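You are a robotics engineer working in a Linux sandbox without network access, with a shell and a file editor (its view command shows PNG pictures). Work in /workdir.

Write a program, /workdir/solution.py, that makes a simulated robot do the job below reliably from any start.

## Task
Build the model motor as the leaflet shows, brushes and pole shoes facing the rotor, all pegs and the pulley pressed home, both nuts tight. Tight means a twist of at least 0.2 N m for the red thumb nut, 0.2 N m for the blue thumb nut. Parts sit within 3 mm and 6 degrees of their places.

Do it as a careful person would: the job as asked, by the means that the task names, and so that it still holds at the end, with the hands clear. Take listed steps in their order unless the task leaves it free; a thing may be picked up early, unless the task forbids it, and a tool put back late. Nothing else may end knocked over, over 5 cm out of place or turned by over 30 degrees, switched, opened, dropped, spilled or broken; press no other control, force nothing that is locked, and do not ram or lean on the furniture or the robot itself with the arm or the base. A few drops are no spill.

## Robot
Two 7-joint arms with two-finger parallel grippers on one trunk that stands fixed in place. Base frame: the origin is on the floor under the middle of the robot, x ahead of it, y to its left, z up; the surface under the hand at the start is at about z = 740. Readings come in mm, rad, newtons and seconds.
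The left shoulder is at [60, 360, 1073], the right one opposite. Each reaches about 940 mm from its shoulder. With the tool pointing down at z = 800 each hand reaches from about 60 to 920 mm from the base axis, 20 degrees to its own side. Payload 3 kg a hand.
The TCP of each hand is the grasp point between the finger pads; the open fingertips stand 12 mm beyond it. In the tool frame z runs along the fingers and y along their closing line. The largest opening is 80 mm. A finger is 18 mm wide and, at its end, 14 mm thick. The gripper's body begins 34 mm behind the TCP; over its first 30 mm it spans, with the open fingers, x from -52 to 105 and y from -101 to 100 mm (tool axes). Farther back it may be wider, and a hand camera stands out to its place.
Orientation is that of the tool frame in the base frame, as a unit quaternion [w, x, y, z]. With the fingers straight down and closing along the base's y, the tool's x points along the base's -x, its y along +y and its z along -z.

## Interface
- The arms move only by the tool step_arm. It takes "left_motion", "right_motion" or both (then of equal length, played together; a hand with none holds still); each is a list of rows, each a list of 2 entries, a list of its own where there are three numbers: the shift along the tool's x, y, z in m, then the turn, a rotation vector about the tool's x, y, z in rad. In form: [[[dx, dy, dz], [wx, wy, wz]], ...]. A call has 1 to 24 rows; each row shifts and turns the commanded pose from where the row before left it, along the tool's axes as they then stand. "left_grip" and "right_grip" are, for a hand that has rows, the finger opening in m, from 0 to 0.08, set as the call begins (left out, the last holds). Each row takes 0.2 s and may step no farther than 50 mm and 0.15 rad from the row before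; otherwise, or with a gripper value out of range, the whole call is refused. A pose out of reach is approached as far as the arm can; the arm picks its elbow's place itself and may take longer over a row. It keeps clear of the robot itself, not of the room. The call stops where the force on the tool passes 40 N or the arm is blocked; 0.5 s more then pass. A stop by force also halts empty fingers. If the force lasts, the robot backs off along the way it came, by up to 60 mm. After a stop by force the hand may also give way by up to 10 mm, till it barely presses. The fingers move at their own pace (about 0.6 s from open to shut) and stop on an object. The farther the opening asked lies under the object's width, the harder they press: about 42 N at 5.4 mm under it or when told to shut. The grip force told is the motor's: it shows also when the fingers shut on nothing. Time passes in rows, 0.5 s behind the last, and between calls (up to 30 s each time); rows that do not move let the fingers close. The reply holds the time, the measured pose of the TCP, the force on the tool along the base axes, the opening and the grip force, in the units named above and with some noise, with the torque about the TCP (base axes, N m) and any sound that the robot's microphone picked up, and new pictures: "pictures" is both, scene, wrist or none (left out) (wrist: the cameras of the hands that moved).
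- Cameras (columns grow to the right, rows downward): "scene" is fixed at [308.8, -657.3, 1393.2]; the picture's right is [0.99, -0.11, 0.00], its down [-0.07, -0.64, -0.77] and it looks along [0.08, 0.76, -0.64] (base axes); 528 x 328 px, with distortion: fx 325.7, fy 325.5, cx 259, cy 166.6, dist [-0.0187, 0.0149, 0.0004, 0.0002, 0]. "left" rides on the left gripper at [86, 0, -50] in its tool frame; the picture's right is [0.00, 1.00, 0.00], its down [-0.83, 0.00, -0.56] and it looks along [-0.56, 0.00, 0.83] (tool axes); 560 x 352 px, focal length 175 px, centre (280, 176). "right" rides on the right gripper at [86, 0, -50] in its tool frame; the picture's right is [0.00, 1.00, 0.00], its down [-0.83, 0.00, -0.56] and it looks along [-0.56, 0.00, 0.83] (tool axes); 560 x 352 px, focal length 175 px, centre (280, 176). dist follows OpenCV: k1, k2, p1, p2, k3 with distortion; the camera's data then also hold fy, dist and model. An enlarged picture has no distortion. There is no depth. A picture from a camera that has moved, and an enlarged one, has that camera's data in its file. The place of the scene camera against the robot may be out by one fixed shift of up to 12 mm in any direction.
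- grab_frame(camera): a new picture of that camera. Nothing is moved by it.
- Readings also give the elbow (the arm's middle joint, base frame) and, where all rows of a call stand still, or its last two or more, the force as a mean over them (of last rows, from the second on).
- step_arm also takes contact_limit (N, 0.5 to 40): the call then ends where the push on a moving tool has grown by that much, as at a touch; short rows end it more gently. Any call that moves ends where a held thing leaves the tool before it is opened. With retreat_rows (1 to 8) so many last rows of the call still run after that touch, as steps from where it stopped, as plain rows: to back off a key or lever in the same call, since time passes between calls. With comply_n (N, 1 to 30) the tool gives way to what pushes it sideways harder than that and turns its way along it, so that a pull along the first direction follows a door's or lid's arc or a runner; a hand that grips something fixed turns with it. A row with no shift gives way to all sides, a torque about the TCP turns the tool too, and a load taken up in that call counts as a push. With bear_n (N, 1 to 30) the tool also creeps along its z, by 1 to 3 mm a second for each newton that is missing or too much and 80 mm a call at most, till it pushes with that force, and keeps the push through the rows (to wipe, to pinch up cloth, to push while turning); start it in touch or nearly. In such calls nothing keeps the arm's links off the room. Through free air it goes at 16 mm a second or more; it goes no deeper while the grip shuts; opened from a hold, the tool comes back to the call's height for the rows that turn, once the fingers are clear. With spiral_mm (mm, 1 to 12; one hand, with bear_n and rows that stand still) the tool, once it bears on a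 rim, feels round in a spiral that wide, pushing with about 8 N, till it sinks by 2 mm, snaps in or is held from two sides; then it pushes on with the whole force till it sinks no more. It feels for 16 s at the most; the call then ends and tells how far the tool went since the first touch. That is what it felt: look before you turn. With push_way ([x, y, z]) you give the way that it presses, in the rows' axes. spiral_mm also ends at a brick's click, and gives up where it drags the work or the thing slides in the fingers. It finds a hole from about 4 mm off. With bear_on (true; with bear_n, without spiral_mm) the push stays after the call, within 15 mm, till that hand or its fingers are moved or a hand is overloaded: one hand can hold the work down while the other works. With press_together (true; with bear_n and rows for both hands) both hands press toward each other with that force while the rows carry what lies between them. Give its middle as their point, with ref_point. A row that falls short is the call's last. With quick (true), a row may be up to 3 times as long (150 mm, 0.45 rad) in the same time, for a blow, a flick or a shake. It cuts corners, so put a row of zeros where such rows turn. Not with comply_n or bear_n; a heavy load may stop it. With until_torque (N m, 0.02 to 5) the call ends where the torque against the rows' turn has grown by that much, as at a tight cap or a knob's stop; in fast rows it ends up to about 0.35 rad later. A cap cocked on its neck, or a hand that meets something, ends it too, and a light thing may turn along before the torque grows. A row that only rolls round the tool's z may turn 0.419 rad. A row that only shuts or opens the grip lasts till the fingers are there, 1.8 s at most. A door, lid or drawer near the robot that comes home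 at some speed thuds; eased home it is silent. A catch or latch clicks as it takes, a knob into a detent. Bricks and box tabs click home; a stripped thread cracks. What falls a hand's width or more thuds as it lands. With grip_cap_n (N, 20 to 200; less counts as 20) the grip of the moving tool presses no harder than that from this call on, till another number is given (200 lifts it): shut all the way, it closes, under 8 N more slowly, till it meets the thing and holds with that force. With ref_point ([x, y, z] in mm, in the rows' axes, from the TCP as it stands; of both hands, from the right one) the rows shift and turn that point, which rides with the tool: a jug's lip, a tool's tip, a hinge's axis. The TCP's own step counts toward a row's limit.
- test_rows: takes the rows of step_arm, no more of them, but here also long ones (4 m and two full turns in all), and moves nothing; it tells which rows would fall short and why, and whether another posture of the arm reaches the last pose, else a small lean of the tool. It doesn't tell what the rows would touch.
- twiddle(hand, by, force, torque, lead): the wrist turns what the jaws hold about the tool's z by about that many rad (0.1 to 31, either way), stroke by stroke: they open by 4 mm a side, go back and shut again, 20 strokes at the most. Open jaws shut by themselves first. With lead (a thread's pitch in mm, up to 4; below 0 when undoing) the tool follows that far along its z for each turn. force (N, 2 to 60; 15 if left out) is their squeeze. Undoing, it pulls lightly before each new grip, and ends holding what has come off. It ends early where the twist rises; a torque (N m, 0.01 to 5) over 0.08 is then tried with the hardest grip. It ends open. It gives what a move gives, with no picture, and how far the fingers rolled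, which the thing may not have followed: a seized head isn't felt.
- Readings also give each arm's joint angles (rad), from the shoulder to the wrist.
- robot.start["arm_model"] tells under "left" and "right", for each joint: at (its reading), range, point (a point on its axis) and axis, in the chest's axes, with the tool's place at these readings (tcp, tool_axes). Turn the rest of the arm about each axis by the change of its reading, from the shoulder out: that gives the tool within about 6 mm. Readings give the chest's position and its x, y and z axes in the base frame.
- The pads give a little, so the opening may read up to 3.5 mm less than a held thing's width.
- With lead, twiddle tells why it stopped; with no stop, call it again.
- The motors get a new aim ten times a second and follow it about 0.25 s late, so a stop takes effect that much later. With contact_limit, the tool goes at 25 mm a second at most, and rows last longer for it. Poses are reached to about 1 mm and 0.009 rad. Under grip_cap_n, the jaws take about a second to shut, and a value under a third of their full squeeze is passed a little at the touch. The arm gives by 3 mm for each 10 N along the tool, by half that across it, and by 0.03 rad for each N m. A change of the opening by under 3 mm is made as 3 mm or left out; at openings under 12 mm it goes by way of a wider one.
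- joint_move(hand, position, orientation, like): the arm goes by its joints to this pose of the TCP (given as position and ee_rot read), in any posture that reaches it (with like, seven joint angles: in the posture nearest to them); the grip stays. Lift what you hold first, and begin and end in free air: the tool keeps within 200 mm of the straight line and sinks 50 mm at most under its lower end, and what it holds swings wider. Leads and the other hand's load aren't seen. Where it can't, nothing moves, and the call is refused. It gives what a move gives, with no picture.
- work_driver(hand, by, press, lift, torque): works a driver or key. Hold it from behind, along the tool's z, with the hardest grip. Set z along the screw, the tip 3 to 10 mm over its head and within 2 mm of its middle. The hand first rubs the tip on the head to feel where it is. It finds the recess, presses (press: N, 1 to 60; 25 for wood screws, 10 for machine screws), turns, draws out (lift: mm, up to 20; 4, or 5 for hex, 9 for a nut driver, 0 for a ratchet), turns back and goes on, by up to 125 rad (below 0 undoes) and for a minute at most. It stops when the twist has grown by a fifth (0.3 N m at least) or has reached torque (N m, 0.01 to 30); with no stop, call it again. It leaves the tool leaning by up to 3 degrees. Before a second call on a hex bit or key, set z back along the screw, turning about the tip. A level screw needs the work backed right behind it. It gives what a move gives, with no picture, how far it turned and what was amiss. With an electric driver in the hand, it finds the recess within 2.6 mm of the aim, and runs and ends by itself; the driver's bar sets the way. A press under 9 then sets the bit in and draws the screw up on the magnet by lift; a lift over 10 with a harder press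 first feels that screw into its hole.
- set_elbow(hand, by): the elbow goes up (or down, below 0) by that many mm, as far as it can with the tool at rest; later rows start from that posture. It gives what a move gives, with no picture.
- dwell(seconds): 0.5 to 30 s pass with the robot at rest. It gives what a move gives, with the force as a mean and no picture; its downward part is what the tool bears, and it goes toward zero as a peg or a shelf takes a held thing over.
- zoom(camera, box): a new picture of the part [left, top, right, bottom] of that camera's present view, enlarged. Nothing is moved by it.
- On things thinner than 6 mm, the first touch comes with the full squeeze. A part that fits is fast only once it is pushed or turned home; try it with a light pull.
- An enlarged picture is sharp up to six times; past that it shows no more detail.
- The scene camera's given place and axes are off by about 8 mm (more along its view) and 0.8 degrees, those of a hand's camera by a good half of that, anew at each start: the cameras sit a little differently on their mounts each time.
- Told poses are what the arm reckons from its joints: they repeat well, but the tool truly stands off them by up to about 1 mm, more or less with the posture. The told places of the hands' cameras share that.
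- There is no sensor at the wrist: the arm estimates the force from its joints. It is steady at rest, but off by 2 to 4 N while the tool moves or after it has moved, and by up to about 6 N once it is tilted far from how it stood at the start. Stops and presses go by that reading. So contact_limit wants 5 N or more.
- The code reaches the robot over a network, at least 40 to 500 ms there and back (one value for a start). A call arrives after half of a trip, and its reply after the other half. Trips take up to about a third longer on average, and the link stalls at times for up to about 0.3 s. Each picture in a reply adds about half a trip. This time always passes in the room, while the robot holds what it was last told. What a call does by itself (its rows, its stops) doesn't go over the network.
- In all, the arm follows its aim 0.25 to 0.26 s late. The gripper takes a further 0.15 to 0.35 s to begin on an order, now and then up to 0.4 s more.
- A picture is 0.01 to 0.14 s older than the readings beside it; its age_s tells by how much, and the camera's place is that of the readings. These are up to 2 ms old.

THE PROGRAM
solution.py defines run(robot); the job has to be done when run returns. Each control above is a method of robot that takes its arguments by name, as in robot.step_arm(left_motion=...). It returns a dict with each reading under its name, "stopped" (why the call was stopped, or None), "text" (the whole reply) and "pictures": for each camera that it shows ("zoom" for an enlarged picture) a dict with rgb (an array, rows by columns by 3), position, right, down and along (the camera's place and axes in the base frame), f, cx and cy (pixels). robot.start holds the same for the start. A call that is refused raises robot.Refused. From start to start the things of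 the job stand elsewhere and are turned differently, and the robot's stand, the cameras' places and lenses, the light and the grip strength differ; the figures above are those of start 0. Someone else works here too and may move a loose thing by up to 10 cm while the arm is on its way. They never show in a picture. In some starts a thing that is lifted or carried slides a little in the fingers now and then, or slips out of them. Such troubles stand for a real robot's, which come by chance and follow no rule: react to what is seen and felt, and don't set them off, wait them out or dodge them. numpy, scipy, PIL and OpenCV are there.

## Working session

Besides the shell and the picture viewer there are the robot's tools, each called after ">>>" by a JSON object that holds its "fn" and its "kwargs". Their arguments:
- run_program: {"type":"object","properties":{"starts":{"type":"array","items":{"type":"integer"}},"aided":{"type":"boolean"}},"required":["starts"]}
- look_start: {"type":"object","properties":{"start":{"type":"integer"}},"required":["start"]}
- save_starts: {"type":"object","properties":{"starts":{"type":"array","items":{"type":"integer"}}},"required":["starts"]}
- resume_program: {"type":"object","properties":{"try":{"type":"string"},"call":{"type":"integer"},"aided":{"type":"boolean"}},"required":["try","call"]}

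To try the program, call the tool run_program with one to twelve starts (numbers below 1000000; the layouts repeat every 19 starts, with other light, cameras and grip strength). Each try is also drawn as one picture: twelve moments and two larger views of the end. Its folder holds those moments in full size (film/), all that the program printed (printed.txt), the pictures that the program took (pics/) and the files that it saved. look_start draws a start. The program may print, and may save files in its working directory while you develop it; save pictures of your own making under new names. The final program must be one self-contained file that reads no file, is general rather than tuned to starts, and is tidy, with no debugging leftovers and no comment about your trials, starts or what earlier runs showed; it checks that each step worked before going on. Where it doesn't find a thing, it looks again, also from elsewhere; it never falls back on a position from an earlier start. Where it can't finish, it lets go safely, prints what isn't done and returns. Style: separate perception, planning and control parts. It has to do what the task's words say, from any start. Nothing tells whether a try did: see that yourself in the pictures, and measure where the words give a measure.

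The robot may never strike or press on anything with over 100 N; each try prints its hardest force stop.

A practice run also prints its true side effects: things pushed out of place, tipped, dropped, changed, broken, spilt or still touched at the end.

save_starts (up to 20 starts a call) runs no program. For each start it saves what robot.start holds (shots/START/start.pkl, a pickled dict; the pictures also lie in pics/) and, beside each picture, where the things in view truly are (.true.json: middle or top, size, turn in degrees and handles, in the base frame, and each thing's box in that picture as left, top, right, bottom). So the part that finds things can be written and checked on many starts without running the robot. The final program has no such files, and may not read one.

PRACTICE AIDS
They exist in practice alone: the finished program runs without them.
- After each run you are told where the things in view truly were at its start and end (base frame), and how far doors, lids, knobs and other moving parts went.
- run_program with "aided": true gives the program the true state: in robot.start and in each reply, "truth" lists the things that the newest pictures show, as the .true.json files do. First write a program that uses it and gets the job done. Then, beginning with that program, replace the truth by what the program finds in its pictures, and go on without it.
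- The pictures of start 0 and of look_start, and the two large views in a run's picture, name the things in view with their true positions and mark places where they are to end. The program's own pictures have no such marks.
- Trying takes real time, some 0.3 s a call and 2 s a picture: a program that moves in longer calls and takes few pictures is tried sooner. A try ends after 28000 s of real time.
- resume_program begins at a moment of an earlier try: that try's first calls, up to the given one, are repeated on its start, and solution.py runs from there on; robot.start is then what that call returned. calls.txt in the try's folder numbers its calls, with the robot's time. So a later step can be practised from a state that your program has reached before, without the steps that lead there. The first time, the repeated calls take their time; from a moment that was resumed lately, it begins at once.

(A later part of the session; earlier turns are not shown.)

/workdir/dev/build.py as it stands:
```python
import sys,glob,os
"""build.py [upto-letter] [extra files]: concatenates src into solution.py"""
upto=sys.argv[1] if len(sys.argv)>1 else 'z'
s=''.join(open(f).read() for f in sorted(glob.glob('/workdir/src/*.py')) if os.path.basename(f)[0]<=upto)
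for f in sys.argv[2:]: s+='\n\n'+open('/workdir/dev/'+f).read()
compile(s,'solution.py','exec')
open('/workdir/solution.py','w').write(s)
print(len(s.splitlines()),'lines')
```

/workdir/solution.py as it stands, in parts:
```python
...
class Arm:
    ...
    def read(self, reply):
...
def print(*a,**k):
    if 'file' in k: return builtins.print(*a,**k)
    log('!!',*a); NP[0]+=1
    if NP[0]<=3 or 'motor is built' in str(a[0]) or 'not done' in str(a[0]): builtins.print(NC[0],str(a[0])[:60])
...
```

>>> {"fn": "run_program", "kwargs": {"starts": [92,93,94,95,96,97,98,99,100,101]}}

```text
start 92: the program ran to its end; ended at 1550 s after 898 calls; force stops 0; side effects: none; picture: runs/060_start92/film.png
truly, at the start (base frame, mm): motor rotor middle [465.0, -61.0, 770.0], turned 179.0 degrees; field coil middle [487.0, 157.0, 753.0], turned 46.0 degrees; field coil middle [429.0, -215.0, 753.0], turned 100.0 degrees; steel bridge middle [561.0, 255.0, 745.0], turned 72.0 degrees; black bearing post middle [641.0, 22.0, 751.0], turned -90.0 degrees; white bearing post middle [484.0, -305.0, 747.0], turned 149.0 degrees; black bearing cap middle [575.0, 233.0, 756.0], turned -108.0 degrees; white bearing cap middle [634.0, -414.0, 747.0], turned -164.0 degrees; orange pulley middle [500.0, -435.0, 762.0], turned 156.0 degrees; yellow brush holder middle [689.0, -47.0, 747.0], turned -92.0 degrees; green brush holder middle [573.0, -229.0, 747.0], turned -86.0 degrees; red pole shoe middle [754.0, -25.0, 755.0], turned 149.0 degrees; blue pole shoe middle [729.0, -390.0, 753.0], turned -61.0 degrees; red thumb nut middle [746.0, 132.0, 747.0], turned -85.0 degrees; blue thumb nut middle [480.0, -503.0, 747.0], turned 175.0 degrees; rotor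 rest middle [464.0, -64.0, 756.0], turned -91.0 degrees
truly, at the end (base frame, mm): motor rotor middle [600.0, -97.0, 798.0], turned -180.0 degrees; field coil middle [568.0, -108.0, 832.0], turned -135.0 degrees; field coil middle [633.0, -108.0, 832.0], turned -49.0 degrees; steel bridge middle [601.0, -108.0, 851.0], turned 90.0 degrees; black bearing post middle [600.0, -24.0, 775.0], turned -90.0 degrees; white bearing post middle [600.0, -156.0, 775.0], turned 90.0 degrees; black bearing cap middle [600.0, -24.0, 806.0], turned -90.0 degrees; white bearing cap middle [600.0, -156.0, 806.0], turned 90.0 degrees; orange pulley middle [600.0, -180.0, 798.0], turned 180.0 degrees; yellow brush holder middle [572.0, -60.0, 779.0], turned -90.0 degrees; green brush holder middle [628.0, -60.0, 780.0], turned -90.0 degrees; red pole shoe middle [571.0, -108.0, 807.0], turned -90.0 degrees; blue pole shoe middle [629.0, -108.0, 807.0], turned -90.0 degrees; red thumb nut middle [567.0, -108.0, 863.0], turned -111.0 degrees; blue thumb nut middle [633.0, -108.0, 863.0], turned -12.0 degrees; pocket meter middle [585.0, -640.0, 748.0], turned -85.0 degrees
898 the motor is built

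start 93: the program ran to its end; ended at 1573 s after 891 calls; force stops 0; side effects: none; picture: runs/060_start93/film.png
truly, at the start (base frame, mm): motor rotor middle [326.0, -134.0, 770.0], turned 178.0 degrees; field coil middle [340.0, 258.0, 753.0], turned -143.0 degrees; field coil middle [412.0, -363.0, 753.0], turned 174.0 degrees; steel bridge middle [462.0, 165.0, 745.0], turned 51.0 degrees; black bearing post middle [636.0, 113.0, 747.0], turned -167.0 degrees; white bearing post middle [331.0, -320.0, 747.0], turned -53.0 degrees; black bearing cap middle [393.0, -28.0, 747.0], turned -121.0 degrees; white bearing cap middle [304.0, -424.0, 747.0], turned -155.0 degrees; orange pulley middle [403.0, -461.0, 762.0], turned -157.0 degrees; yellow brush holder middle [616.0, -142.0, 747.0], turned 125.0 degrees; green brush holder middle [546.0, -475.0, 747.0], turned -64.0 degrees; red pole shoe middle [336.0, 36.0, 755.0], turned 66.0 degrees; blue pole shoe middle [617.0, -57.0, 753.0], turned 31.0 degrees; red thumb nut middle [354.0, 109.0, 747.0], turned 117.0 degrees; blue thumb nut middle [641.0, -336.0, 747.0], turned -119.0 degrees; motor parts holder middle [525.0, -355.0, 750.0], turned -90.0 degrees
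truly, at the end (base frame, mm): motor rotor middle [500.0, -147.0, 798.0], turned 180.0 degrees; field coil middle [468.0, -158.0, 832.0], turned 9.0 degrees; field coil middle [533.0, -158.0, 832.0], turned 152.0 degrees; steel bridge middle [501.0, -158.0, 851.0], turned 89.0 degrees; black bearing post middle [500.0, -74.0, 775.0], turned -90.0 degrees; white bearing post middle [500.0, -206.0, 775.0], turned -90.0 degrees; black bearing cap middle [500.0, -74.0, 806.0], turned -90.0 degrees; white bearing cap middle [500.0, -206.0, 806.0], turned 90.0 degrees; orange pulley middle [500.0, -229.0, 798.0], turned 179.0 degrees; yellow brush holder middle [473.0, -110.0, 779.0], turned -90.0 degrees; green brush holder middle [528.0, -110.0, 779.0], turned -90.0 degrees; red pole shoe middle [471.0, -158.0, 807.0], turned -90.0 degrees; blue pole shoe middle [529.0, -158.0, 807.0], turned -90.0 degrees; red thumb nut middle [467.0, -158.0, 863.0], turned 93.0 degrees; blue thumb nut middle [533.0, -158.0, 863.0], turned -140.0 degrees; pocket meter middle [485.0, -690.0, 748.0], turned -85.0 degrees
385 the pulley has to be taken afresh
891 the motor is built

start 94: the program ran to its end; ended at 1637 s after 882 calls; force stops 3, the hardest at 42 N; side effects: none; picture: runs/060_start94/film.png
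truly, at the start (base frame, mm): motor rotor middle [349.0, 50.0, 770.0], turned 170.0 degrees; field coil middle [358.0, 277.0, 753.0], turned -68.0 degrees; field coil middle [624.0, -309.0, 753.0], turned -74.0 degrees; steel bridge middle [570.0, 478.0, 745.0], turned 68.0 degrees; black bearing post middle [360.0, 410.0, 747.0], turned 154.0 degrees; white bearing post middle [363.0, -311.0, 747.0], turned -148.0 degrees; black bearing cap middle [597.0, -7.0, 747.0], turned -138.0 degrees; white bearing cap middle [613.0, 87.0, 747.0], turned 61.0 degrees; orange pulley middle [367.0, -139.0, 762.0], turned 162.0 degrees; yellow brush holder middle [694.0, 309.0, 747.0], turned -74.0 degrees; green brush holder middle [315.0, -236.0, 747.0], turned 11.0 degrees; red pole shoe middle [440.0, 355.0, 755.0], turned -177.0 degrees; blue pole shoe middle [633.0, -138.0, 753.0], turned 175.0 degrees; red thumb nut middle [335.0, 212.0, 747.0], turned 94.0 degrees; blue thumb nut middle [405.0, -217.0, 747.0], turned -73.0 degrees; motor parts holder middle [526.0, 253.0, 750.0], turned -88.0 degrees
truly, at the end (base frame, mm): motor rotor middle [499.0, 53.0, 798.0], turned 180.0 degrees; field coil middle [532.0, 41.0, 832.0], turned 88.0 degrees; field coil middle [467.0, 43.0, 832.0], turned 103.0 degrees; steel bridge middle [499.0, 42.0, 851.0], turned 89.0 degrees; black bearing post middle [500.0, 126.0, 775.0], turned -90.0 degrees; white bearing post middle [499.0, -6.0, 775.0], turned 90.0 degrees; black bearing cap middle [500.0, 126.0, 806.0], turned -90.0 degrees; white bearing cap middle [499.0, -6.0, 806.0], turned 90.0 degrees; orange pulley middle [498.0, -30.0, 798.0], turned 180.0 degrees; yellow brush holder middle [471.0, 90.0, 779.0], turned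 -90.0 degrees; green brush holder middle [528.0, 89.0, 780.0], turned -90.0 degrees; red pole shoe middle [470.0, 42.0, 807.0], turned -90.0 degrees; blue pole shoe middle [528.0, 41.0, 807.0], turned -90.0 degrees; red thumb nut middle [466.0, 42.0, 863.0], turned -111.0 degrees; blue thumb nut middle [532.0, 41.0, 863.0], turned 71.0 degrees; yellow patch lead middle [426.0, 654.0, 742.0]
truly, parts that move: teal kit box front wall turns from 90 (shut) to 0 (open) degrees: -0 at the start, -0 to -0 on the way, -0 at the end
370 the pulley has to be taken afresh
882 the motor is built

start 95: the program ran to its end; ended at 1898 s after 1071 calls; force stops 1, the hardest at 40 N; side effects: none; picture: runs/060_start95/film.png
truly, at the start (base frame, mm): motor rotor middle [383.0, 22.0, 770.0], turned -179.0 degrees; field coil middle [411.0, 185.0, 753.0], turned -107.0 degrees; field coil middle [334.0, -107.0, 753.0], turned 161.0 degrees; steel bridge middle [667.0, 113.0, 745.0], turned -175.0 degrees; black bearing post middle [372.0, 328.0, 747.0], turned 15.0 degrees; white bearing post middle [344.0, -222.0, 747.0], turned 105.0 degrees; black bearing cap middle [308.0, 90.0, 747.0], turned 36.0 degrees; white bearing cap middle [416.0, -135.0, 747.0], turned -151.0 degrees; orange pulley middle [450.0, -249.0, 762.0], turned -173.0 degrees; yellow brush holder middle [474.0, 409.0, 747.0], turned 35.0 degrees; green brush holder middle [302.0, -33.0, 747.0], turned -156.0 degrees; red pole shoe middle [639.0, -42.0, 755.0], turned 118.0 degrees; blue pole shoe middle [600.0, 28.0, 753.0], turned 161.0 degrees; red thumb nut middle [347.0, 161.0, 747.0], turned -115.0 degrees; blue thumb nut middle [467.0, -314.0, 747.0], turned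 -96.0 degrees; motor parts holder middle [525.0, 255.0, 750.0], turned -90.0 degrees
truly, at the end (base frame, mm): motor rotor middle [501.0, 76.0, 798.0], turned -179.0 degrees; field coil middle [469.0, 64.0, 832.0], turned 73.0 degrees; field coil middle [533.0, 65.0, 832.0], turned 94.0 degrees; steel bridge middle [501.0, 64.0, 851.0], turned -88.0 degrees; black bearing post middle [500.0, 148.0, 775.0], turned 91.0 degrees; white bearing post middle [502.0, 16.0, 775.0], turned 91.0 degrees; black bearing cap middle [500.0, 148.0, 806.0], turned -89.0 degrees; white bearing cap middle [502.0, 16.0, 805.0], turned 91.0 degrees; orange pulley middle [502.0, -7.0, 798.0], turned -179.0 degrees; yellow brush holder middle [473.0, 112.0, 779.0], turned -89.0 degrees; green brush holder middle [529.0, 113.0, 779.0], turned -89.0 degrees; red pole shoe middle [472.0, 64.0, 807.0], turned -89.0 degrees; blue pole shoe middle [530.0, 64.0, 807.0], turned -89.0 degrees; red thumb nut middle [468.0, 64.0, 863.0], turned -117.0 degrees; blue thumb nut middle [533.0, 64.0, 863.0], turned 73.0 degrees; yellow patch lead middle [426.0, 654.0, 742.0]
truly, parts that move: teal kit box front wall turns from 90 (shut) to 0 (open) degrees: -0 at the start, -0 to -0 on the way, -0 at the end
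777 the second coil has moved
806 the second coil has slipped out of the left hand
1071 the motor is built

start 96: the program ran to its end; ended at 1851 s after 985 calls; force stops 0; side effects: none; picture: runs/060_start96/film.png
truly, at the start (base frame, mm): motor rotor middle [339.0, 73.0, 770.0], turned -179.0 degrees; field coil middle [383.0, 305.0, 753.0], turned 84.0 degrees; field coil middle [466.0, -359.0, 753.0], turned -63.0 degrees; steel bridge middle [455.0, 365.0, 745.0], turned -86.0 degrees; black bearing post middle [558.0, 403.0, 747.0], turned 138.0 degrees; white bearing post middle [639.0, -36.0, 747.0], turned -66.0 degrees; black bearing cap middle [471.0, 391.0, 754.0], turned 94.0 degrees; white bearing cap middle [355.0, -96.0, 747.0], turned 4.0 degrees; orange pulley middle [475.0, -278.0, 762.0], turned 150.0 degrees; yellow brush holder middle [371.0, 490.0, 747.0], turned 6.0 degrees; green brush holder middle [380.0, -203.0, 747.0], turned 142.0 degrees; red pole shoe middle [636.0, 269.0, 755.0], turned -25.0 degrees; blue pole shoe middle [608.0, 116.0, 753.0], turned 30.0 degrees; red thumb nut middle [407.0, 219.0, 747.0], turned 114.0 degrees; blue thumb nut middle [335.0, -177.0, 747.0], turned 151.0 degrees; motor base middle [500.0, 50.0, 751.0], turned -90.0 degrees
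truly, at the end (base frame, mm): motor rotor middle [500.0, 51.0, 798.0], turned -179.0 degrees; field coil middle [467.0, 40.0, 832.0], turned -68.0 degrees; field coil middle [532.0, 41.0, 832.0], turned 65.0 degrees; steel bridge middle [500.0, 41.0, 851.0], turned -90.0 degrees; black bearing post middle [499.0, 124.0, 775.0], turned 90.0 degrees; white bearing post middle [500.0, -8.0, 775.0], turned -90.0 degrees; black bearing cap middle [499.0, 124.0, 806.0], turned -90.0 degrees; white bearing cap middle [500.0, -8.0, 806.0], turned -90.0 degrees; orange pulley middle [500.0, -31.0, 798.0], turned -179.0 degrees; yellow brush holder middle [472.0, 88.0, 779.0], turned -90.0 degrees; green brush holder middle [528.0, 88.0, 779.0], turned -90.0 degrees; red pole shoe middle [471.0, 40.0, 807.0], turned -90.0 degrees; blue pole shoe middle [528.0, 41.0, 807.0], turned -90.0 degrees; red thumb nut middle [467.0, 40.0, 863.0], turned -76.0 degrees; blue thumb nut middle [532.0, 41.0, 863.0], turned -72.0 degrees; yellow patch lead middle [426.0, 654.0, 742.0]
truly, parts that move: teal kit box front wall turns from 90 (shut) to 0 (open) degrees: -0 at the start, -0 to -0 on the way, -0 at the end; teal kit box right front ear turns from 90 (shut) to 0 (open) degrees: -0 at the start, -0 to -0 on the way, -0 at the end; teal kit box wall top turns from 90 (shut) to 0 (open) degrees: -0 at the start, -0 to -0 on the way, -0 at the end
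109 the black post has slipped out of the left hand
362 the white cap does not go in
375 the white cap does not go in
985 the motor is built

start 97: the program ran to its end; ended at 1682 s after 1001 calls; force stops 3, the hardest at 47 N; side effects: none; picture: runs/060_start97/film.png
truly, at the start (base frame, mm): motor rotor middle [288.0, -28.0, 770.0], turned -174.0 degrees; field coil middle [332.0, 151.0, 753.0], turned -85.0 degrees; field coil middle [361.0, -193.0, 753.0], turned -153.0 degrees; steel bridge middle [448.0, 294.0, 745.0], turned -14.0 degrees; black bearing post middle [585.0, 39.0, 747.0], turned 130.0 degrees; white bearing post middle [589.0, -199.0, 747.0], turned 8.0 degrees; black bearing cap middle [472.0, 280.0, 754.0], turned 3.0 degrees; white bearing cap middle [294.0, -317.0, 747.0], turned 108.0 degrees; orange pulley middle [514.0, -417.0, 762.0], turned 148.0 degrees; yellow brush holder middle [410.0, 89.0, 747.0], turned 76.0 degrees; green brush holder middle [248.0, -256.0, 747.0], turned 164.0 degrees; red pole shoe middle [314.0, 247.0, 755.0], turned 3.0 degrees; blue pole shoe middle [449.0, -335.0, 753.0], turned -91.0 degrees; red thumb nut middle [598.0, 140.0, 747.0], turned -141.0 degrees; blue thumb nut middle [572.0, -128.0, 747.0], turned -104.0 degrees; motor leaflet middle [746.0, -4.0, 873.0], turned -88.0 degrees
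truly, at the end (base frame, mm): motor rotor middle [450.0, -47.0, 798.0], turned -180.0 degrees; field coil middle [484.0, -58.0, 832.0], turned -180.0 degrees; field coil middle [418.0, -58.0, 832.0], turned -32.0 degrees; steel bridge middle [451.0, -57.0, 851.0], turned -91.0 degrees; black bearing post middle [450.0, 26.0, 775.0], turned -90.0 degrees; white bearing post middle [451.0, -106.0, 775.0], turned -90.0 degrees; black bearing cap middle [450.0, 26.0, 806.0], turned -90.0 degrees; white bearing cap middle [450.0, -106.0, 806.0], turned 90.0 degrees; orange pulley middle [450.0, -129.0, 798.0], turned -180.0 degrees; yellow brush holder middle [422.0, -10.0, 779.0], turned -90.0 degrees; green brush holder middle [478.0, -10.0, 779.0], turned -90.0 degrees; red pole shoe middle [421.0, -58.0, 807.0], turned -90.0 degrees; blue pole shoe middle [479.0, -58.0, 807.0], turned -90.0 degrees; red thumb nut middle [417.0, -58.0, 863.0], turned -152.0 degrees; blue thumb nut middle [483.0, -58.0, 863.0], turned 99.0 degrees; pocket meter middle [435.0, -590.0, 748.0], turned -85.0 degrees
284 the black cap has moved
1001 the motor is built

start 98: the program ran to its end; ended at 1569 s after 916 calls; force stops 1, the hardest at 40 N; side effects: none; picture: runs/060_start98/film.png
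truly, at the start (base frame, mm): motor rotor middle [367.0, 6.0, 770.0], turned 177.0 degrees; field coil middle [354.0, 154.0, 753.0], turned -178.0 degrees; field coil middle [378.0, -143.0, 753.0], turned 79.0 degrees; steel bridge middle [521.0, 333.0, 745.0], turned 120.0 degrees; black bearing post middle [670.0, 290.0, 747.0], turned 121.0 degrees; white bearing post middle [578.0, -306.0, 747.0], turned 67.0 degrees; black bearing cap middle [482.0, 341.0, 753.0], turned 120.0 degrees; white bearing cap middle [366.0, -309.0, 747.0], turned -48.0 degrees; orange pulley middle [457.0, -341.0, 762.0], turned -173.0 degrees; yellow brush holder middle [383.0, 240.0, 747.0], turned 34.0 degrees; green brush holder middle [407.0, -233.0, 747.0], turned 83.0 degrees; red pole shoe middle [640.0, -87.0, 755.0], turned -52.0 degrees; blue pole shoe middle [628.0, -192.0, 753.0], turned 161.0 degrees; red thumb nut middle [639.0, 120.0, 747.0], turned -156.0 degrees; blue thumb nut middle [460.0, -403.0, 747.0], turned -4.0 degrees; motor parts holder middle [525.0, 205.0, 750.0], turned -90.0 degrees
truly, at the end (base frame, mm): motor rotor middle [500.0, 3.0, 798.0], turned -180.0 degrees; field coil middle [533.0, -8.0, 832.0], turned 7.0 degrees; field coil middle [467.0, -9.0, 832.0], turned -147.0 degrees; steel bridge middle [500.0, -9.0, 851.0], turned 90.0 degrees; black bearing post middle [500.0, 75.0, 775.0], turned 90.0 degrees; white bearing post middle [501.0, -57.0, 775.0], turned 90.0 degrees; black bearing cap middle [500.0, 75.0, 806.0], turned -90.0 degrees; white bearing cap middle [501.0, -57.0, 806.0], turned 90.0 degrees; orange pulley middle [501.0, -80.0, 798.0], turned -180.0 degrees; yellow brush holder middle [473.0, 39.0, 779.0],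 turned -90.0 degrees; green brush holder middle [529.0, 39.0, 779.0], turned -90.0 degrees; red pole shoe middle [472.0, -9.0, 807.0], turned -90.0 degrees; blue pole shoe middle [529.0, -9.0, 807.0], turned -90.0 degrees; red thumb nut middle [468.0, -9.0, 863.0], turned -171.0 degrees; blue thumb nut middle [533.0, -9.0, 863.0], turned 45.0 degrees; yellow patch lead middle [426.0, 604.0, 742.0]
truly, parts that move: teal kit box wall top turns from 90 (shut) to 0 (open) degrees: -0 at the start, -0 to -0 on the way, -0 at the end
226 the rotor is not where it was seen
618 the blue pole shoe has slipped out of the right hand
916 the motor is built

start 99: the program ran to its end; ended at 2147 s after 1056 calls; force stops 1, the hardest at 40 N; side effects: none; picture: runs/060_start99/film.png
truly, at the start (base frame, mm): motor rotor middle [340.0, -127.0, 770.0], turned -176.0 degrees; field coil middle [278.0, 4.0, 753.0], turned 162.0 degrees; field coil middle [355.0, -310.0, 753.0], turned 88.0 degrees; steel bridge middle [509.0, -25.0, 745.0], turned -87.0 degrees; black bearing post middle [310.0, 154.0, 747.0], turned -143.0 degrees; white bearing post middle [580.0, -534.0, 747.0], turned 131.0 degrees; black bearing cap middle [581.0, 122.0, 747.0], turned -177.0 degrees; white bearing cap middle [377.0, -546.0, 747.0], turned 84.0 degrees; orange pulley middle [395.0, -470.0, 762.0], turned -175.0 degrees; yellow brush holder middle [601.0, -26.0, 747.0], turned -143.0 degrees; green brush holder middle [292.0, -378.0, 747.0], turned -10.0 degrees; red pole shoe middle [503.0, 249.0, 755.0], turned 57.0 degrees; blue pole shoe middle [554.0, -82.0, 755.0], turned -16.0 degrees; red thumb nut middle [274.0, -90.0, 747.0], turned 2.0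 degrees; blue thumb nut middle [619.0, -354.0, 747.0], turned 67.0 degrees; motor parts holder middle [475.0, -355.0, 750.0], turned -90.0 degrees
truly, at the end (base frame, mm): motor rotor middle [450.0, -147.0, 798.0], turned -180.0 degrees; field coil middle [483.0, -157.0, 832.0], turned -53.0 degrees; field coil middle [417.0, -158.0, 832.0], turned -76.0 degrees; steel bridge middle [451.0, -158.0, 851.0], turned -90.0 degrees; black bearing post middle [450.0, -74.0, 775.0], turned 90.0 degrees; white bearing post middle [450.0, -206.0, 775.0], turned -90.0 degrees; black bearing cap middle [450.0, -74.0, 806.0], turned -90.0 degrees; white bearing cap middle [450.0, -206.0, 805.0], turned 90.0 degrees; orange pulley middle [450.0, -230.0, 798.0], turned 1.0 degrees; yellow brush holder middle [422.0, -110.0, 779.0], turned -90.0 degrees; green brush holder middle [478.0, -110.0, 779.0], turned -90.0 degrees; red pole shoe middle [421.0, -158.0, 807.0], turned -90.0 degrees; blue pole shoe middle [479.0, -158.0, 807.0], turned -90.0 degrees; red thumb nut middle [417.0, -158.0, 863.0], turned -114.0 degrees; blue thumb nut middle [483.0, -158.0, 863.0], turned 40.0 degrees; pocket meter middle [435.0, -690.0, 748.0], turned -85.0 degrees
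99 the blue pole shoe has moved
109 the yellow brush holder could not be gripped as planned
363 the white cap has slipped out of the left hand
1056 the motor is built

start 100: the program ran to its end; ended at 1597 s after 893 calls; force stops 0; side effects: none; picture: runs/060_start100/film.png
truly, at the start (base frame, mm): motor rotor middle [409.0, 34.0, 770.0], turned -174.0 degrees; field coil middle [460.0, 227.0, 753.0], turned -59.0 degrees; field coil middle [394.0, -99.0, 753.0], turned -115.0 degrees; steel bridge middle [428.0, 364.0, 745.0], turned -118.0 degrees; black bearing post middle [378.0, 183.0, 747.0], turned 27.0 degrees; white bearing post middle [711.0, 15.0, 747.0], turned -170.0 degrees; black bearing cap middle [430.0, 329.0, 752.0], turned -118.0 degrees; white bearing cap middle [752.0, -227.0, 747.0], turned 106.0 degrees; orange pulley middle [454.0, -169.0, 762.0], turned 154.0 degrees; yellow brush holder middle [650.0, 356.0, 747.0], turned -100.0 degrees; green brush holder middle [695.0, -223.0, 747.0], turned -54.0 degrees; red pole shoe middle [690.0, 207.0, 755.0], turned 11.0 degrees; blue pole shoe middle [565.0, -341.0, 753.0], turned 1.0 degrees; red thumb nut middle [544.0, 378.0, 747.0], turned 12.0 degrees; blue thumb nut middle [373.0, -228.0, 747.0], turned 41.0 degrees; motor parts holder middle [575.0, 255.0, 750.0], turned -90.0 degrees
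truly, at the end (base frame, mm): motor rotor middle [551.0, 53.0, 798.0], turned -180.0 degrees; field coil middle [584.0, 41.0, 832.0], turned -60.0 degrees; field coil middle [518.0, 42.0, 832.0], turned -7.0 degrees; steel bridge middle [551.0, 41.0, 851.0], turned -90.0 degrees; black bearing post middle [550.0, 126.0, 775.0], turned 90.0 degrees; white bearing post middle [551.0, -6.0, 775.0], turned -90.0 degrees; black bearing cap middle [550.0, 126.0, 806.0], turned -90.0 degrees; white bearing cap middle [551.0, -6.0, 806.0], turned 90.0 degrees; orange pulley middle [551.0, -30.0, 798.0], turned -180.0 degrees; yellow brush holder middle [523.0, 90.0, 779.0], turned -90.0 degrees; green brush holder middle [579.0, 90.0, 779.0], turned -90.0 degrees; red pole shoe middle [522.0, 42.0, 806.0], turned -90.0 degrees; blue pole shoe middle [579.0, 42.0, 807.0], turned -90.0 degrees; red thumb nut middle [518.0, 42.0, 863.0], turned -4.0 degrees; blue thumb nut middle [583.0, 42.0, 863.0], turned 139.0 degrees; yellow patch lead middle [476.0, 654.0, 742.0]
truly, parts that move: teal kit box right front ear turns from 90 (shut) to 0 (open) degrees: -0 at the start, -0 to -0 on the way, -0 at the end
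499 the green brush holder has to be taken afresh
893 the motor is built

start 101: the program ran to its end; ended at 1684 s after 889 calls; force stops 0; side effects: none; picture: runs/060_start101/film.png
truly, at the start (base frame, mm): motor rotor middle [389.0, -92.0, 770.0], turned -174.0 degrees; field coil middle [635.0, 238.0, 753.0], turned -167.0 degrees; field coil middle [407.0, -254.0, 753.0], turned 176.0 degrees; steel bridge middle [427.0, 200.0, 745.0], turned 74.0 degrees; black bearing post middle [698.0, 80.0, 747.0], turned -133.0 degrees; white bearing post middle [418.0, -337.0, 747.0], turned -129.0 degrees; black bearing cap middle [555.0, 288.0, 747.0], turned -154.0 degrees; white bearing cap middle [396.0, -425.0, 747.0], turned -68.0 degrees; orange pulley middle [526.0, -422.0, 762.0], turned 162.0 degrees; yellow brush holder middle [376.0, 126.0, 747.0], turned 48.0 degrees; green brush holder middle [565.0, -510.0, 747.0], turned -40.0 degrees; red pole shoe middle [447.0, 294.0, 755.0], turned -101.0 degrees; blue pole shoe middle [678.0, -159.0, 753.0], turned 38.0 degrees; red thumb nut middle [443.0, 43.0, 747.0], turned 28.0 degrees; blue thumb nut middle [443.0, -519.0, 747.0], turned -12.0 degrees; motor parts holder middle [575.0, 105.0, 750.0], turned -90.0 degrees
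truly, at the end (base frame, mm): motor rotor middle [551.0, -96.0, 798.0], turned -180.0 degrees; field coil middle [518.0, -107.0, 832.0], turned 88.0 degrees; field coil middle [583.0, -108.0, 832.0], turned 86.0 degrees; steel bridge middle [551.0, -108.0, 851.0], turned 90.0 degrees; black bearing post middle [550.0, -24.0, 775.0], turned 90.0 degrees; white bearing post middle [551.0, -156.0, 775.0], turned 90.0 degrees; black bearing cap middle [550.0, -24.0, 806.0], turned -90.0 degrees; white bearing cap middle [551.0, -156.0, 806.0], turned 90.0 degrees; orange pulley middle [551.0, -179.0, 798.0], turned -180.0 degrees; yellow brush holder middle [522.0, -60.0, 779.0], turned -90.0 degrees; green brush holder middle [579.0, -59.0, 779.0], turned -90.0 degrees; red pole shoe middle [522.0, -108.0, 806.0], turned -90.0 degrees; blue pole shoe middle [579.0, -108.0, 806.0], turned -90.0 degrees; red thumb nut middle [518.0, -108.0, 863.0], turned 5.0 degrees; blue thumb nut middle [583.0, -108.0, 863.0], turned -35.0 degrees; pocket meter middle [535.0, -640.0, 748.0], turned -85.0 degrees
889 the motor is built
```

```bash
cd /workdir; for s in 92 93 94 95 96 97 98 99 100 101; do echo "-- $s: snaps $(grep -c 'snap' runs/060_start$s/log.txt) twists $(grep '  twist' runs/060_start$s/log.txt | awk '{print $2}' | tr '\n' ' ') proud $(grep -o 'proud=[^ ]*' runs/060_start$s/log.txt | cut -d= -f2 | tr '\n' ' ')"; grep '^!!' runs/060_start$s/log.txt | grep -v built | tr '\n' ';'; echo; grep -c "REFUSED" runs/060_start$s/log.txt; grep "set_ \|  way" runs/060_start$s/log.txt | cut -c1-60; done
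```

```text
-- 92: snaps 9 twists 0.03 0.04 0.39 -0.0 -0.0 0.41  proud -0.08 0.15 -0.32 0.2 -0.32 -0.53 0.44 0.89 -0.23 0.47 0.05 1.15 -0.03 -0.08 -0.37 -0.23 -0.59 -0.47 -0.63 

0
  way (array([0., 0., 0.]), 5) [-0.93  1.03  1.12  2.46 -0.6
  way (array([ 0.,  0., 30.]), 7) [-0.65  1.06  0.84  1.49 -
  way (array([0., 0., 0.]), 7) [-0.67  1.01  0.87  1.5  -0.8
-- 93: snaps 9 twists 0.02 -0.11 0.11 0.34 -0.03 -0.01 0.41  proud -0.52 -0.16 -0.27 0.01 -0.39 -0.63 -0.23 0.09 -0.17 0.22 0.69 -0.58 0.85 0.38 -0.06 -0.4 -0.9 0.17 -0.53 
!! the pulley has to be taken afresh;
1
-- 94: snaps 9 twists 0.02 -0.11 0.41 0.02 0.1 0.42  proud -0.14 -0.08 -0.51 0.31 0.42 -0.97 0.63 0.19 0.32 0.83 -0.31 -1.03 -0.13 -0.45 1.18 0.9 0.63 -0.85 -0.56 
!! the pulley has to be taken afresh;
1
  way (array([ 0.,  0., 30.]), 4) [ 0.24  0.64  0.23  1.93 -
  way (array([0., 0., 0.]), 4) [ 0.25  0.57  0.22  1.94 -0.2
-- 95: snaps 9 twists 0.1 0.03 0.45 -0.16 0.04 0.19 0.4  proud 0.81 0.64 -0.38 0.26 -0.01 None 0.04 -1.19 0.31 -0.98 -0.53 0.3 -0.63 -1.07 0.04 -0.37 0.1 -0.25 -0.57 0.4 -0.24 
!! the second coil has moved;!! the second coil has slipped out of the left hand;
1
  way (array([ 0.,  0., 30.]), 4) [ 1.34  0.89 -1.2   2.48  
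  way (array([0., 0., 0.]), 4) [ 1.41  0.86 -1.31  2.5   0.9
-- 96: snaps 9 twists -0.01 -0.08 0.3 0.47 -0.0 0.03 0.39  proud -0.51 0.14 0.13 0.9 0.16 -0.63 0.74 0.7 0.0 0.33 -0.26 -0.61 -0.58 0.05 0.67 0.89 -0.66 0.63 -0.47 
!! the black post has slipped out of the left hand;!! the white cap does not go in;!! the white cap does not go in;!! the white cap has to be taken afresh;
0
-- 97: snaps 9 twists 0.12 0.06 0.37 0.06 0.09 0.31  proud -0.4 -0.03 0.92 0.32 -0.22 -0.38 0.28 0.09 -0.3 0.5 -0.94 -0.72 0.85 -0.5 0.74 0.08 0.49 0.35 -0.44 
!! the black cap has moved;
2
-- 98: snaps 9 twists 0.02 -0.03 0.22 0.72 0.1 0.05 0.42  proud 0.36 0.65 -0.68 0.12 0.27 -0.57 0.14 0.67 -0.14 0.66 0.42 -0.94 0.14 0.23 -0.84 -0.17 -0.4 0.74 0.54 
!! the rotor is not where it was seen;!! the blue pole shoe has slipped out of the right hand;
3
-- 99: snaps 9 twists 0.01 0.03 0.41 0.01 0.01 0.39  proud 0.25 0.24 0.05 0.19 -0.41 -0.39 -0.37 0.71 -0.54 0.24 0.41 -0.02 1.06 0.15 -0.08 0.82 -0.57 0.47 -0.26 
!! the blue pole shoe has moved;!! the yellow brush holder could not be gripped as planned;!! the white cap has slipped out of the left hand;!! the pulley has to be taken afresh;!! the red pole shoe has slipped out of the left hand;
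2
-- 100: snaps 9 twists 0.02 -0.03 0.39 0.05 0.01 0.51  proud -0.53 0.02 -0.06 0.33 0.15 0.15 -0.52 0.23 -0.25 0.12 0.2 -0.71 0.05 -0.03 -0.06 -0.87 -0.57 0.1 -0.25 
!! the green brush holder has to be taken afresh;
2
  way (array([ 0.,  0., 30.]), 4) [ 1.03  0.95  0.05  1.39 -
  way (array([0., 0., 0.]), 4) [ 1.03  0.9   0.06  1.41 -0.0
  way (array([0., 0., 0.]), 4) [-0.9   0.7   1.14  2.33  0.3
-- 101: snaps 9 twists 0.05 -0.04 0.35 -0.08 0.02 0.53  proud -0.51 0.64 0.11 0.11 -0.15 -0.29 -0.0 0.78 -0.13 0.95 -0.45 -0.89 -0.61 0.97 0.75 -0.21 -1.03 -0.31 0.03 

1
  way (array([0., 0., 0.]), 5) [-1.08  1.05  1.31  2.5  -0.6
```

```bash
cd /workdir; W=200 dev/lg 060_start96 345 400; echo; grep -h -i "thud\|crack" runs/060_start*/log.txt | cut -c1-200
```

```text
  load 345 slid=False sup 0.54/92 [-0.2 -0.  -0.3][ 0.   0.1 -0. ]
  placing white cap 0s r w47.5 tcp[-2.  0. 11.] tilt30 str0.0 at[500. -10. 814.]
 346 546.5 join l  [ 449.5  640.3 1009.7] F [ 0.  -0.8 -0.1] w 22.0 
 347 548.5 join r  [500.5 -10.4 870.3] F [ 1.9 -0.8 -0.4] w 47.9 
  load 349 slid=True sup 0.78/92 [ 0.7 -0.1 -1.6][ 0.1 -1.8  0. ]
  placing white cap 0s r w47.5 tcp[-1.  0. 10.] tilt28 str0.0 at[500.  -9. 813.]
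 350 551.3 join r  [500.4  -9.3 869.4] F [-1.  -0.3  1.2] w 47.9 
  load 352 slid=False sup 0.82/92 [ 0.1 -0.  -0. ][-0.  0.  0.]
  motor 353 True sup 0.74/707 [-0.1 -0.1  0.3][-0.1 -0.1  0. ] [499.49  50.01 762.38]
 354 556.1 step r contact_limi=7.0 [500.1  -8.4 830.1] F [ 1.7 -0.5 -2.4] w 47.9 
  load 356 slid=False sup 0.74/92 [ 0.  0. -0.][ 0. -0. -0.]
  motor 357 True sup 0.67/421 [-0.1 -0.   0.2][-0.  0. -0.] [499.47  50.12 762.57]
 358 560.9 step r contact_limi=14 [499.9  -7.7 823.6] F [ 1.6 -1.7  0.5] w 47.5 row 8: TOUCH
 359 574.7 step r bear_n=15 push_way=[0.465, 0.005, 0.885] spiral_mm=4 [499.9  -5.3 821.4] F [ 1.1 -1.8 -0.6] w 47.5 row 3: it sank and bears again, or is held from two sides; the commanded pose is no
 361 577.6 step r contact_limi=9.0 [500.5  -7.6 827.9] F [-0.7 -0.3 -0.9] w 47.5 
 362 579.6 step r  [500.1  -8.3 857.9] F [ 1.  -0.9 -0.1] w 47.5 
!! the white cap does not go in
  placing white cap 0s r w47.5 tcp[-1.  0. 10.] tilt28 str0.0 at[500.  -8. 814.]
 363 580.6 join r  [499.9  -8.2 870.5] F [ 0.4 -1.2 -1.2] w 47.5 
  load 365 slid=False sup 0.67/91 [ 0.  -0.1 -0. ][ 0.1  0.  -0.1]
  motor 366 True sup 0.75/717 [ 0.1 -0.2 -0.1][ 0.1 -0.  -0. ] [499.38  49.99 762.4 ]
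 367 585.4 step r contact_limi=7.0 [499.7  -7.9 829.6] F [0.  0.3 0.7] w 47.5 
  load 369 slid=False sup 0.58/92 [0.1 0.  0. ][ 0.1  0.  -0. ]
  motor 370 True sup 0.65/418 [-0.2  0.1  0. ][ 0.  0. -0.] [499.44  50.16 762.43]
 371 589.9 step r contact_limi=14 [500.   -8.  822.4] F [-1.9 -0.7 13.1] w 47.5 
 372 595.7 step r bear_n=15 push_way=[0.479, 0.001, 0.878] spiral_mm=4 [500.3  -7.2 821. ] F [ 2.5 -0.1 -0.8] w 47.5 row 3: it sank and bears again, or is held from two sides; the commanded pose is no
 374 598.5 step r contact_limi=9.0 [499.9  -8.1 827.8] F [ 1.2 -0.6 -0.6] w 47.5 
 375 600.4 step r  [499.7  -8.5 857.6] F [ 0.5  1.1 -0.5] w 47.5 
!! the white cap does not go in
  laying white cap 0s r w47.5 tcp[-1.  0. 10.] tilt28 str0.0 at[ 501. -144.  781.]
 376 602.4 join r  [ 500.5 -144.3  851.2] F [ 3.  -1.  -0.5] w 47.5 
 377 605.6 step r contact_limi=7.0 [ 500.7 -142.8  795.4] F [-0.2 -1.5 -0.2] w 47.5 
 378 608.1 step r contact_limi=7.0 [ 501.  -143.   781.8] F [ 0.1  0.  -0.9] w 47.5 row 8: TOUCH
 379 609.7 step r right_grip=0.056 [ 500.  -143.2  781.7] F [ 0.4  0.1 -2.2] w 56.6 
 380 611.5 step r  [ 515.3 -158.1  821.2] F [ 0.6 -1.  -2.4] w 56.6 
  look 382 False sup 0.06/139 [0. 0. 0.][0. 0. 0.]
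!! the white cap has to be taken afresh
 383 618.4 join r  [ 538.2  -52.8 1002.4] F [ 0.9 -0.5 -3.4] w 56.6 
 390 623.8 join r  [ 587.8 -231.7 1002.8] F [ 0.5 -1.1 -1.6] w 56.6 
  onseat white cap 0.41
 397 630.9 join r  [506.8 -16.2 909.5] F [ 2.5 -0.5 -1.4] w 56.6 
```

```bash
cd /workdir; python3 dev/build.py z; cmp solution.py tmp/clean_060.py && echo same; sed -n 1,45p solution.py; grep -n -i "open(\|pickle\|truth\|trial\|debug\|start [0-9]\|earlier\|TODO\|sleep" solution.py; grep -n "#" solution.py | grep -v "# ====" ; awk 'length>125' solution.py | wc -l; python3 - <<'EOF'
import ast,re,collections
src=open('/workdir/solution.py').read(); t=ast.parse(src)
words=collections.Counter(re.findall(r'[A-Za-z_]\w*',src))
for n in ast.walk(t):
    if isinstance(n,(ast.FunctionDef,ast.ClassDef)) and words[n.name]<2: print('unused',n.name)
for n in t.body:
    if isinstance(n,ast.Assign):
        for x in ast.walk(n.targets[0]):
            if isinstance(x,ast.Name) and words[x.id]<2: print('unused',x.id)
    if isinstance(n,(ast.Import,ast.ImportFrom)):
        for a in n.names:
            if words[(a.asname or a.name)]<2: print('unused import',a.name)
EOF
```

```text
3075 lines
same
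"""Builds the model motor of the leaflet with two arms.

The file has five parts: geometry, the kit's shapes, perception, planning and control;
the job's steps follow at the end. Lengths are in mm, angles in rad unless named degrees.
Poses are 4 x 4 matrices; a_b or a "in" b means the pose of a in the frame of b.
"""
import collections
import contextlib
import functools
import itertools
import operator
from dataclasses import dataclass, field

import cv2
import numpy as np
from scipy.spatial import ConvexHull, KDTree
from scipy.spatial.transform import Rotation

# ======================================================================================
# Geometry
# ======================================================================================

X, Y, Z = np.eye(3)
UP = Z
first = operator.itemgetter(0)


def pose(position=(0, 0, 0), rotation=None):
    out = np.eye(4)
    out[:3, 3] = position
    if rotation is not None:
        out[:3, :3] = rotation
    return out


def shift(x=0.0, y=0.0, z=0.0):
    return pose((x, y, z))


def rotation_of(vector):
    return cv2.Rodrigues(np.asarray(vector, float))[0]


def vector_of(rotation):
    return Rotation.from_matrix(rotation).as_rotvec()
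20:# Geometry
237:# The kit. Every part is described as it stands in the finished motor: z up, x along the
238:# rotor towards the pulley, the origin in the middle of the face that it sits on.
323:# Changes of pose after which the base's outline or its markings look much the same from afar.
520:# The hand as boxes (x, y and z ranges) in the tool frame: body, rear block, camera, its rod, wrist.
543:# Perception: pictures, and fitting shapes to them
547:FINE = np.float32(127)  # Maps of pictures are kept as whole numbers, in so many steps to the unit.
755:# Perception: finding things in wide views of the table
758:# Red against green, yellow against blue and log brightness against the white table: (means, spreads).
1123:# Planning: the arms' reach, and the room that the hands need
1890:# Control: one arm, its gripper and its camera
2095:# Control: moving both arms about the table
2217:# Perception with the arms: surveys of the table and close looks
2587:# Control: picking parts up, passing them on and bringing them home
2906:# The job
0
```

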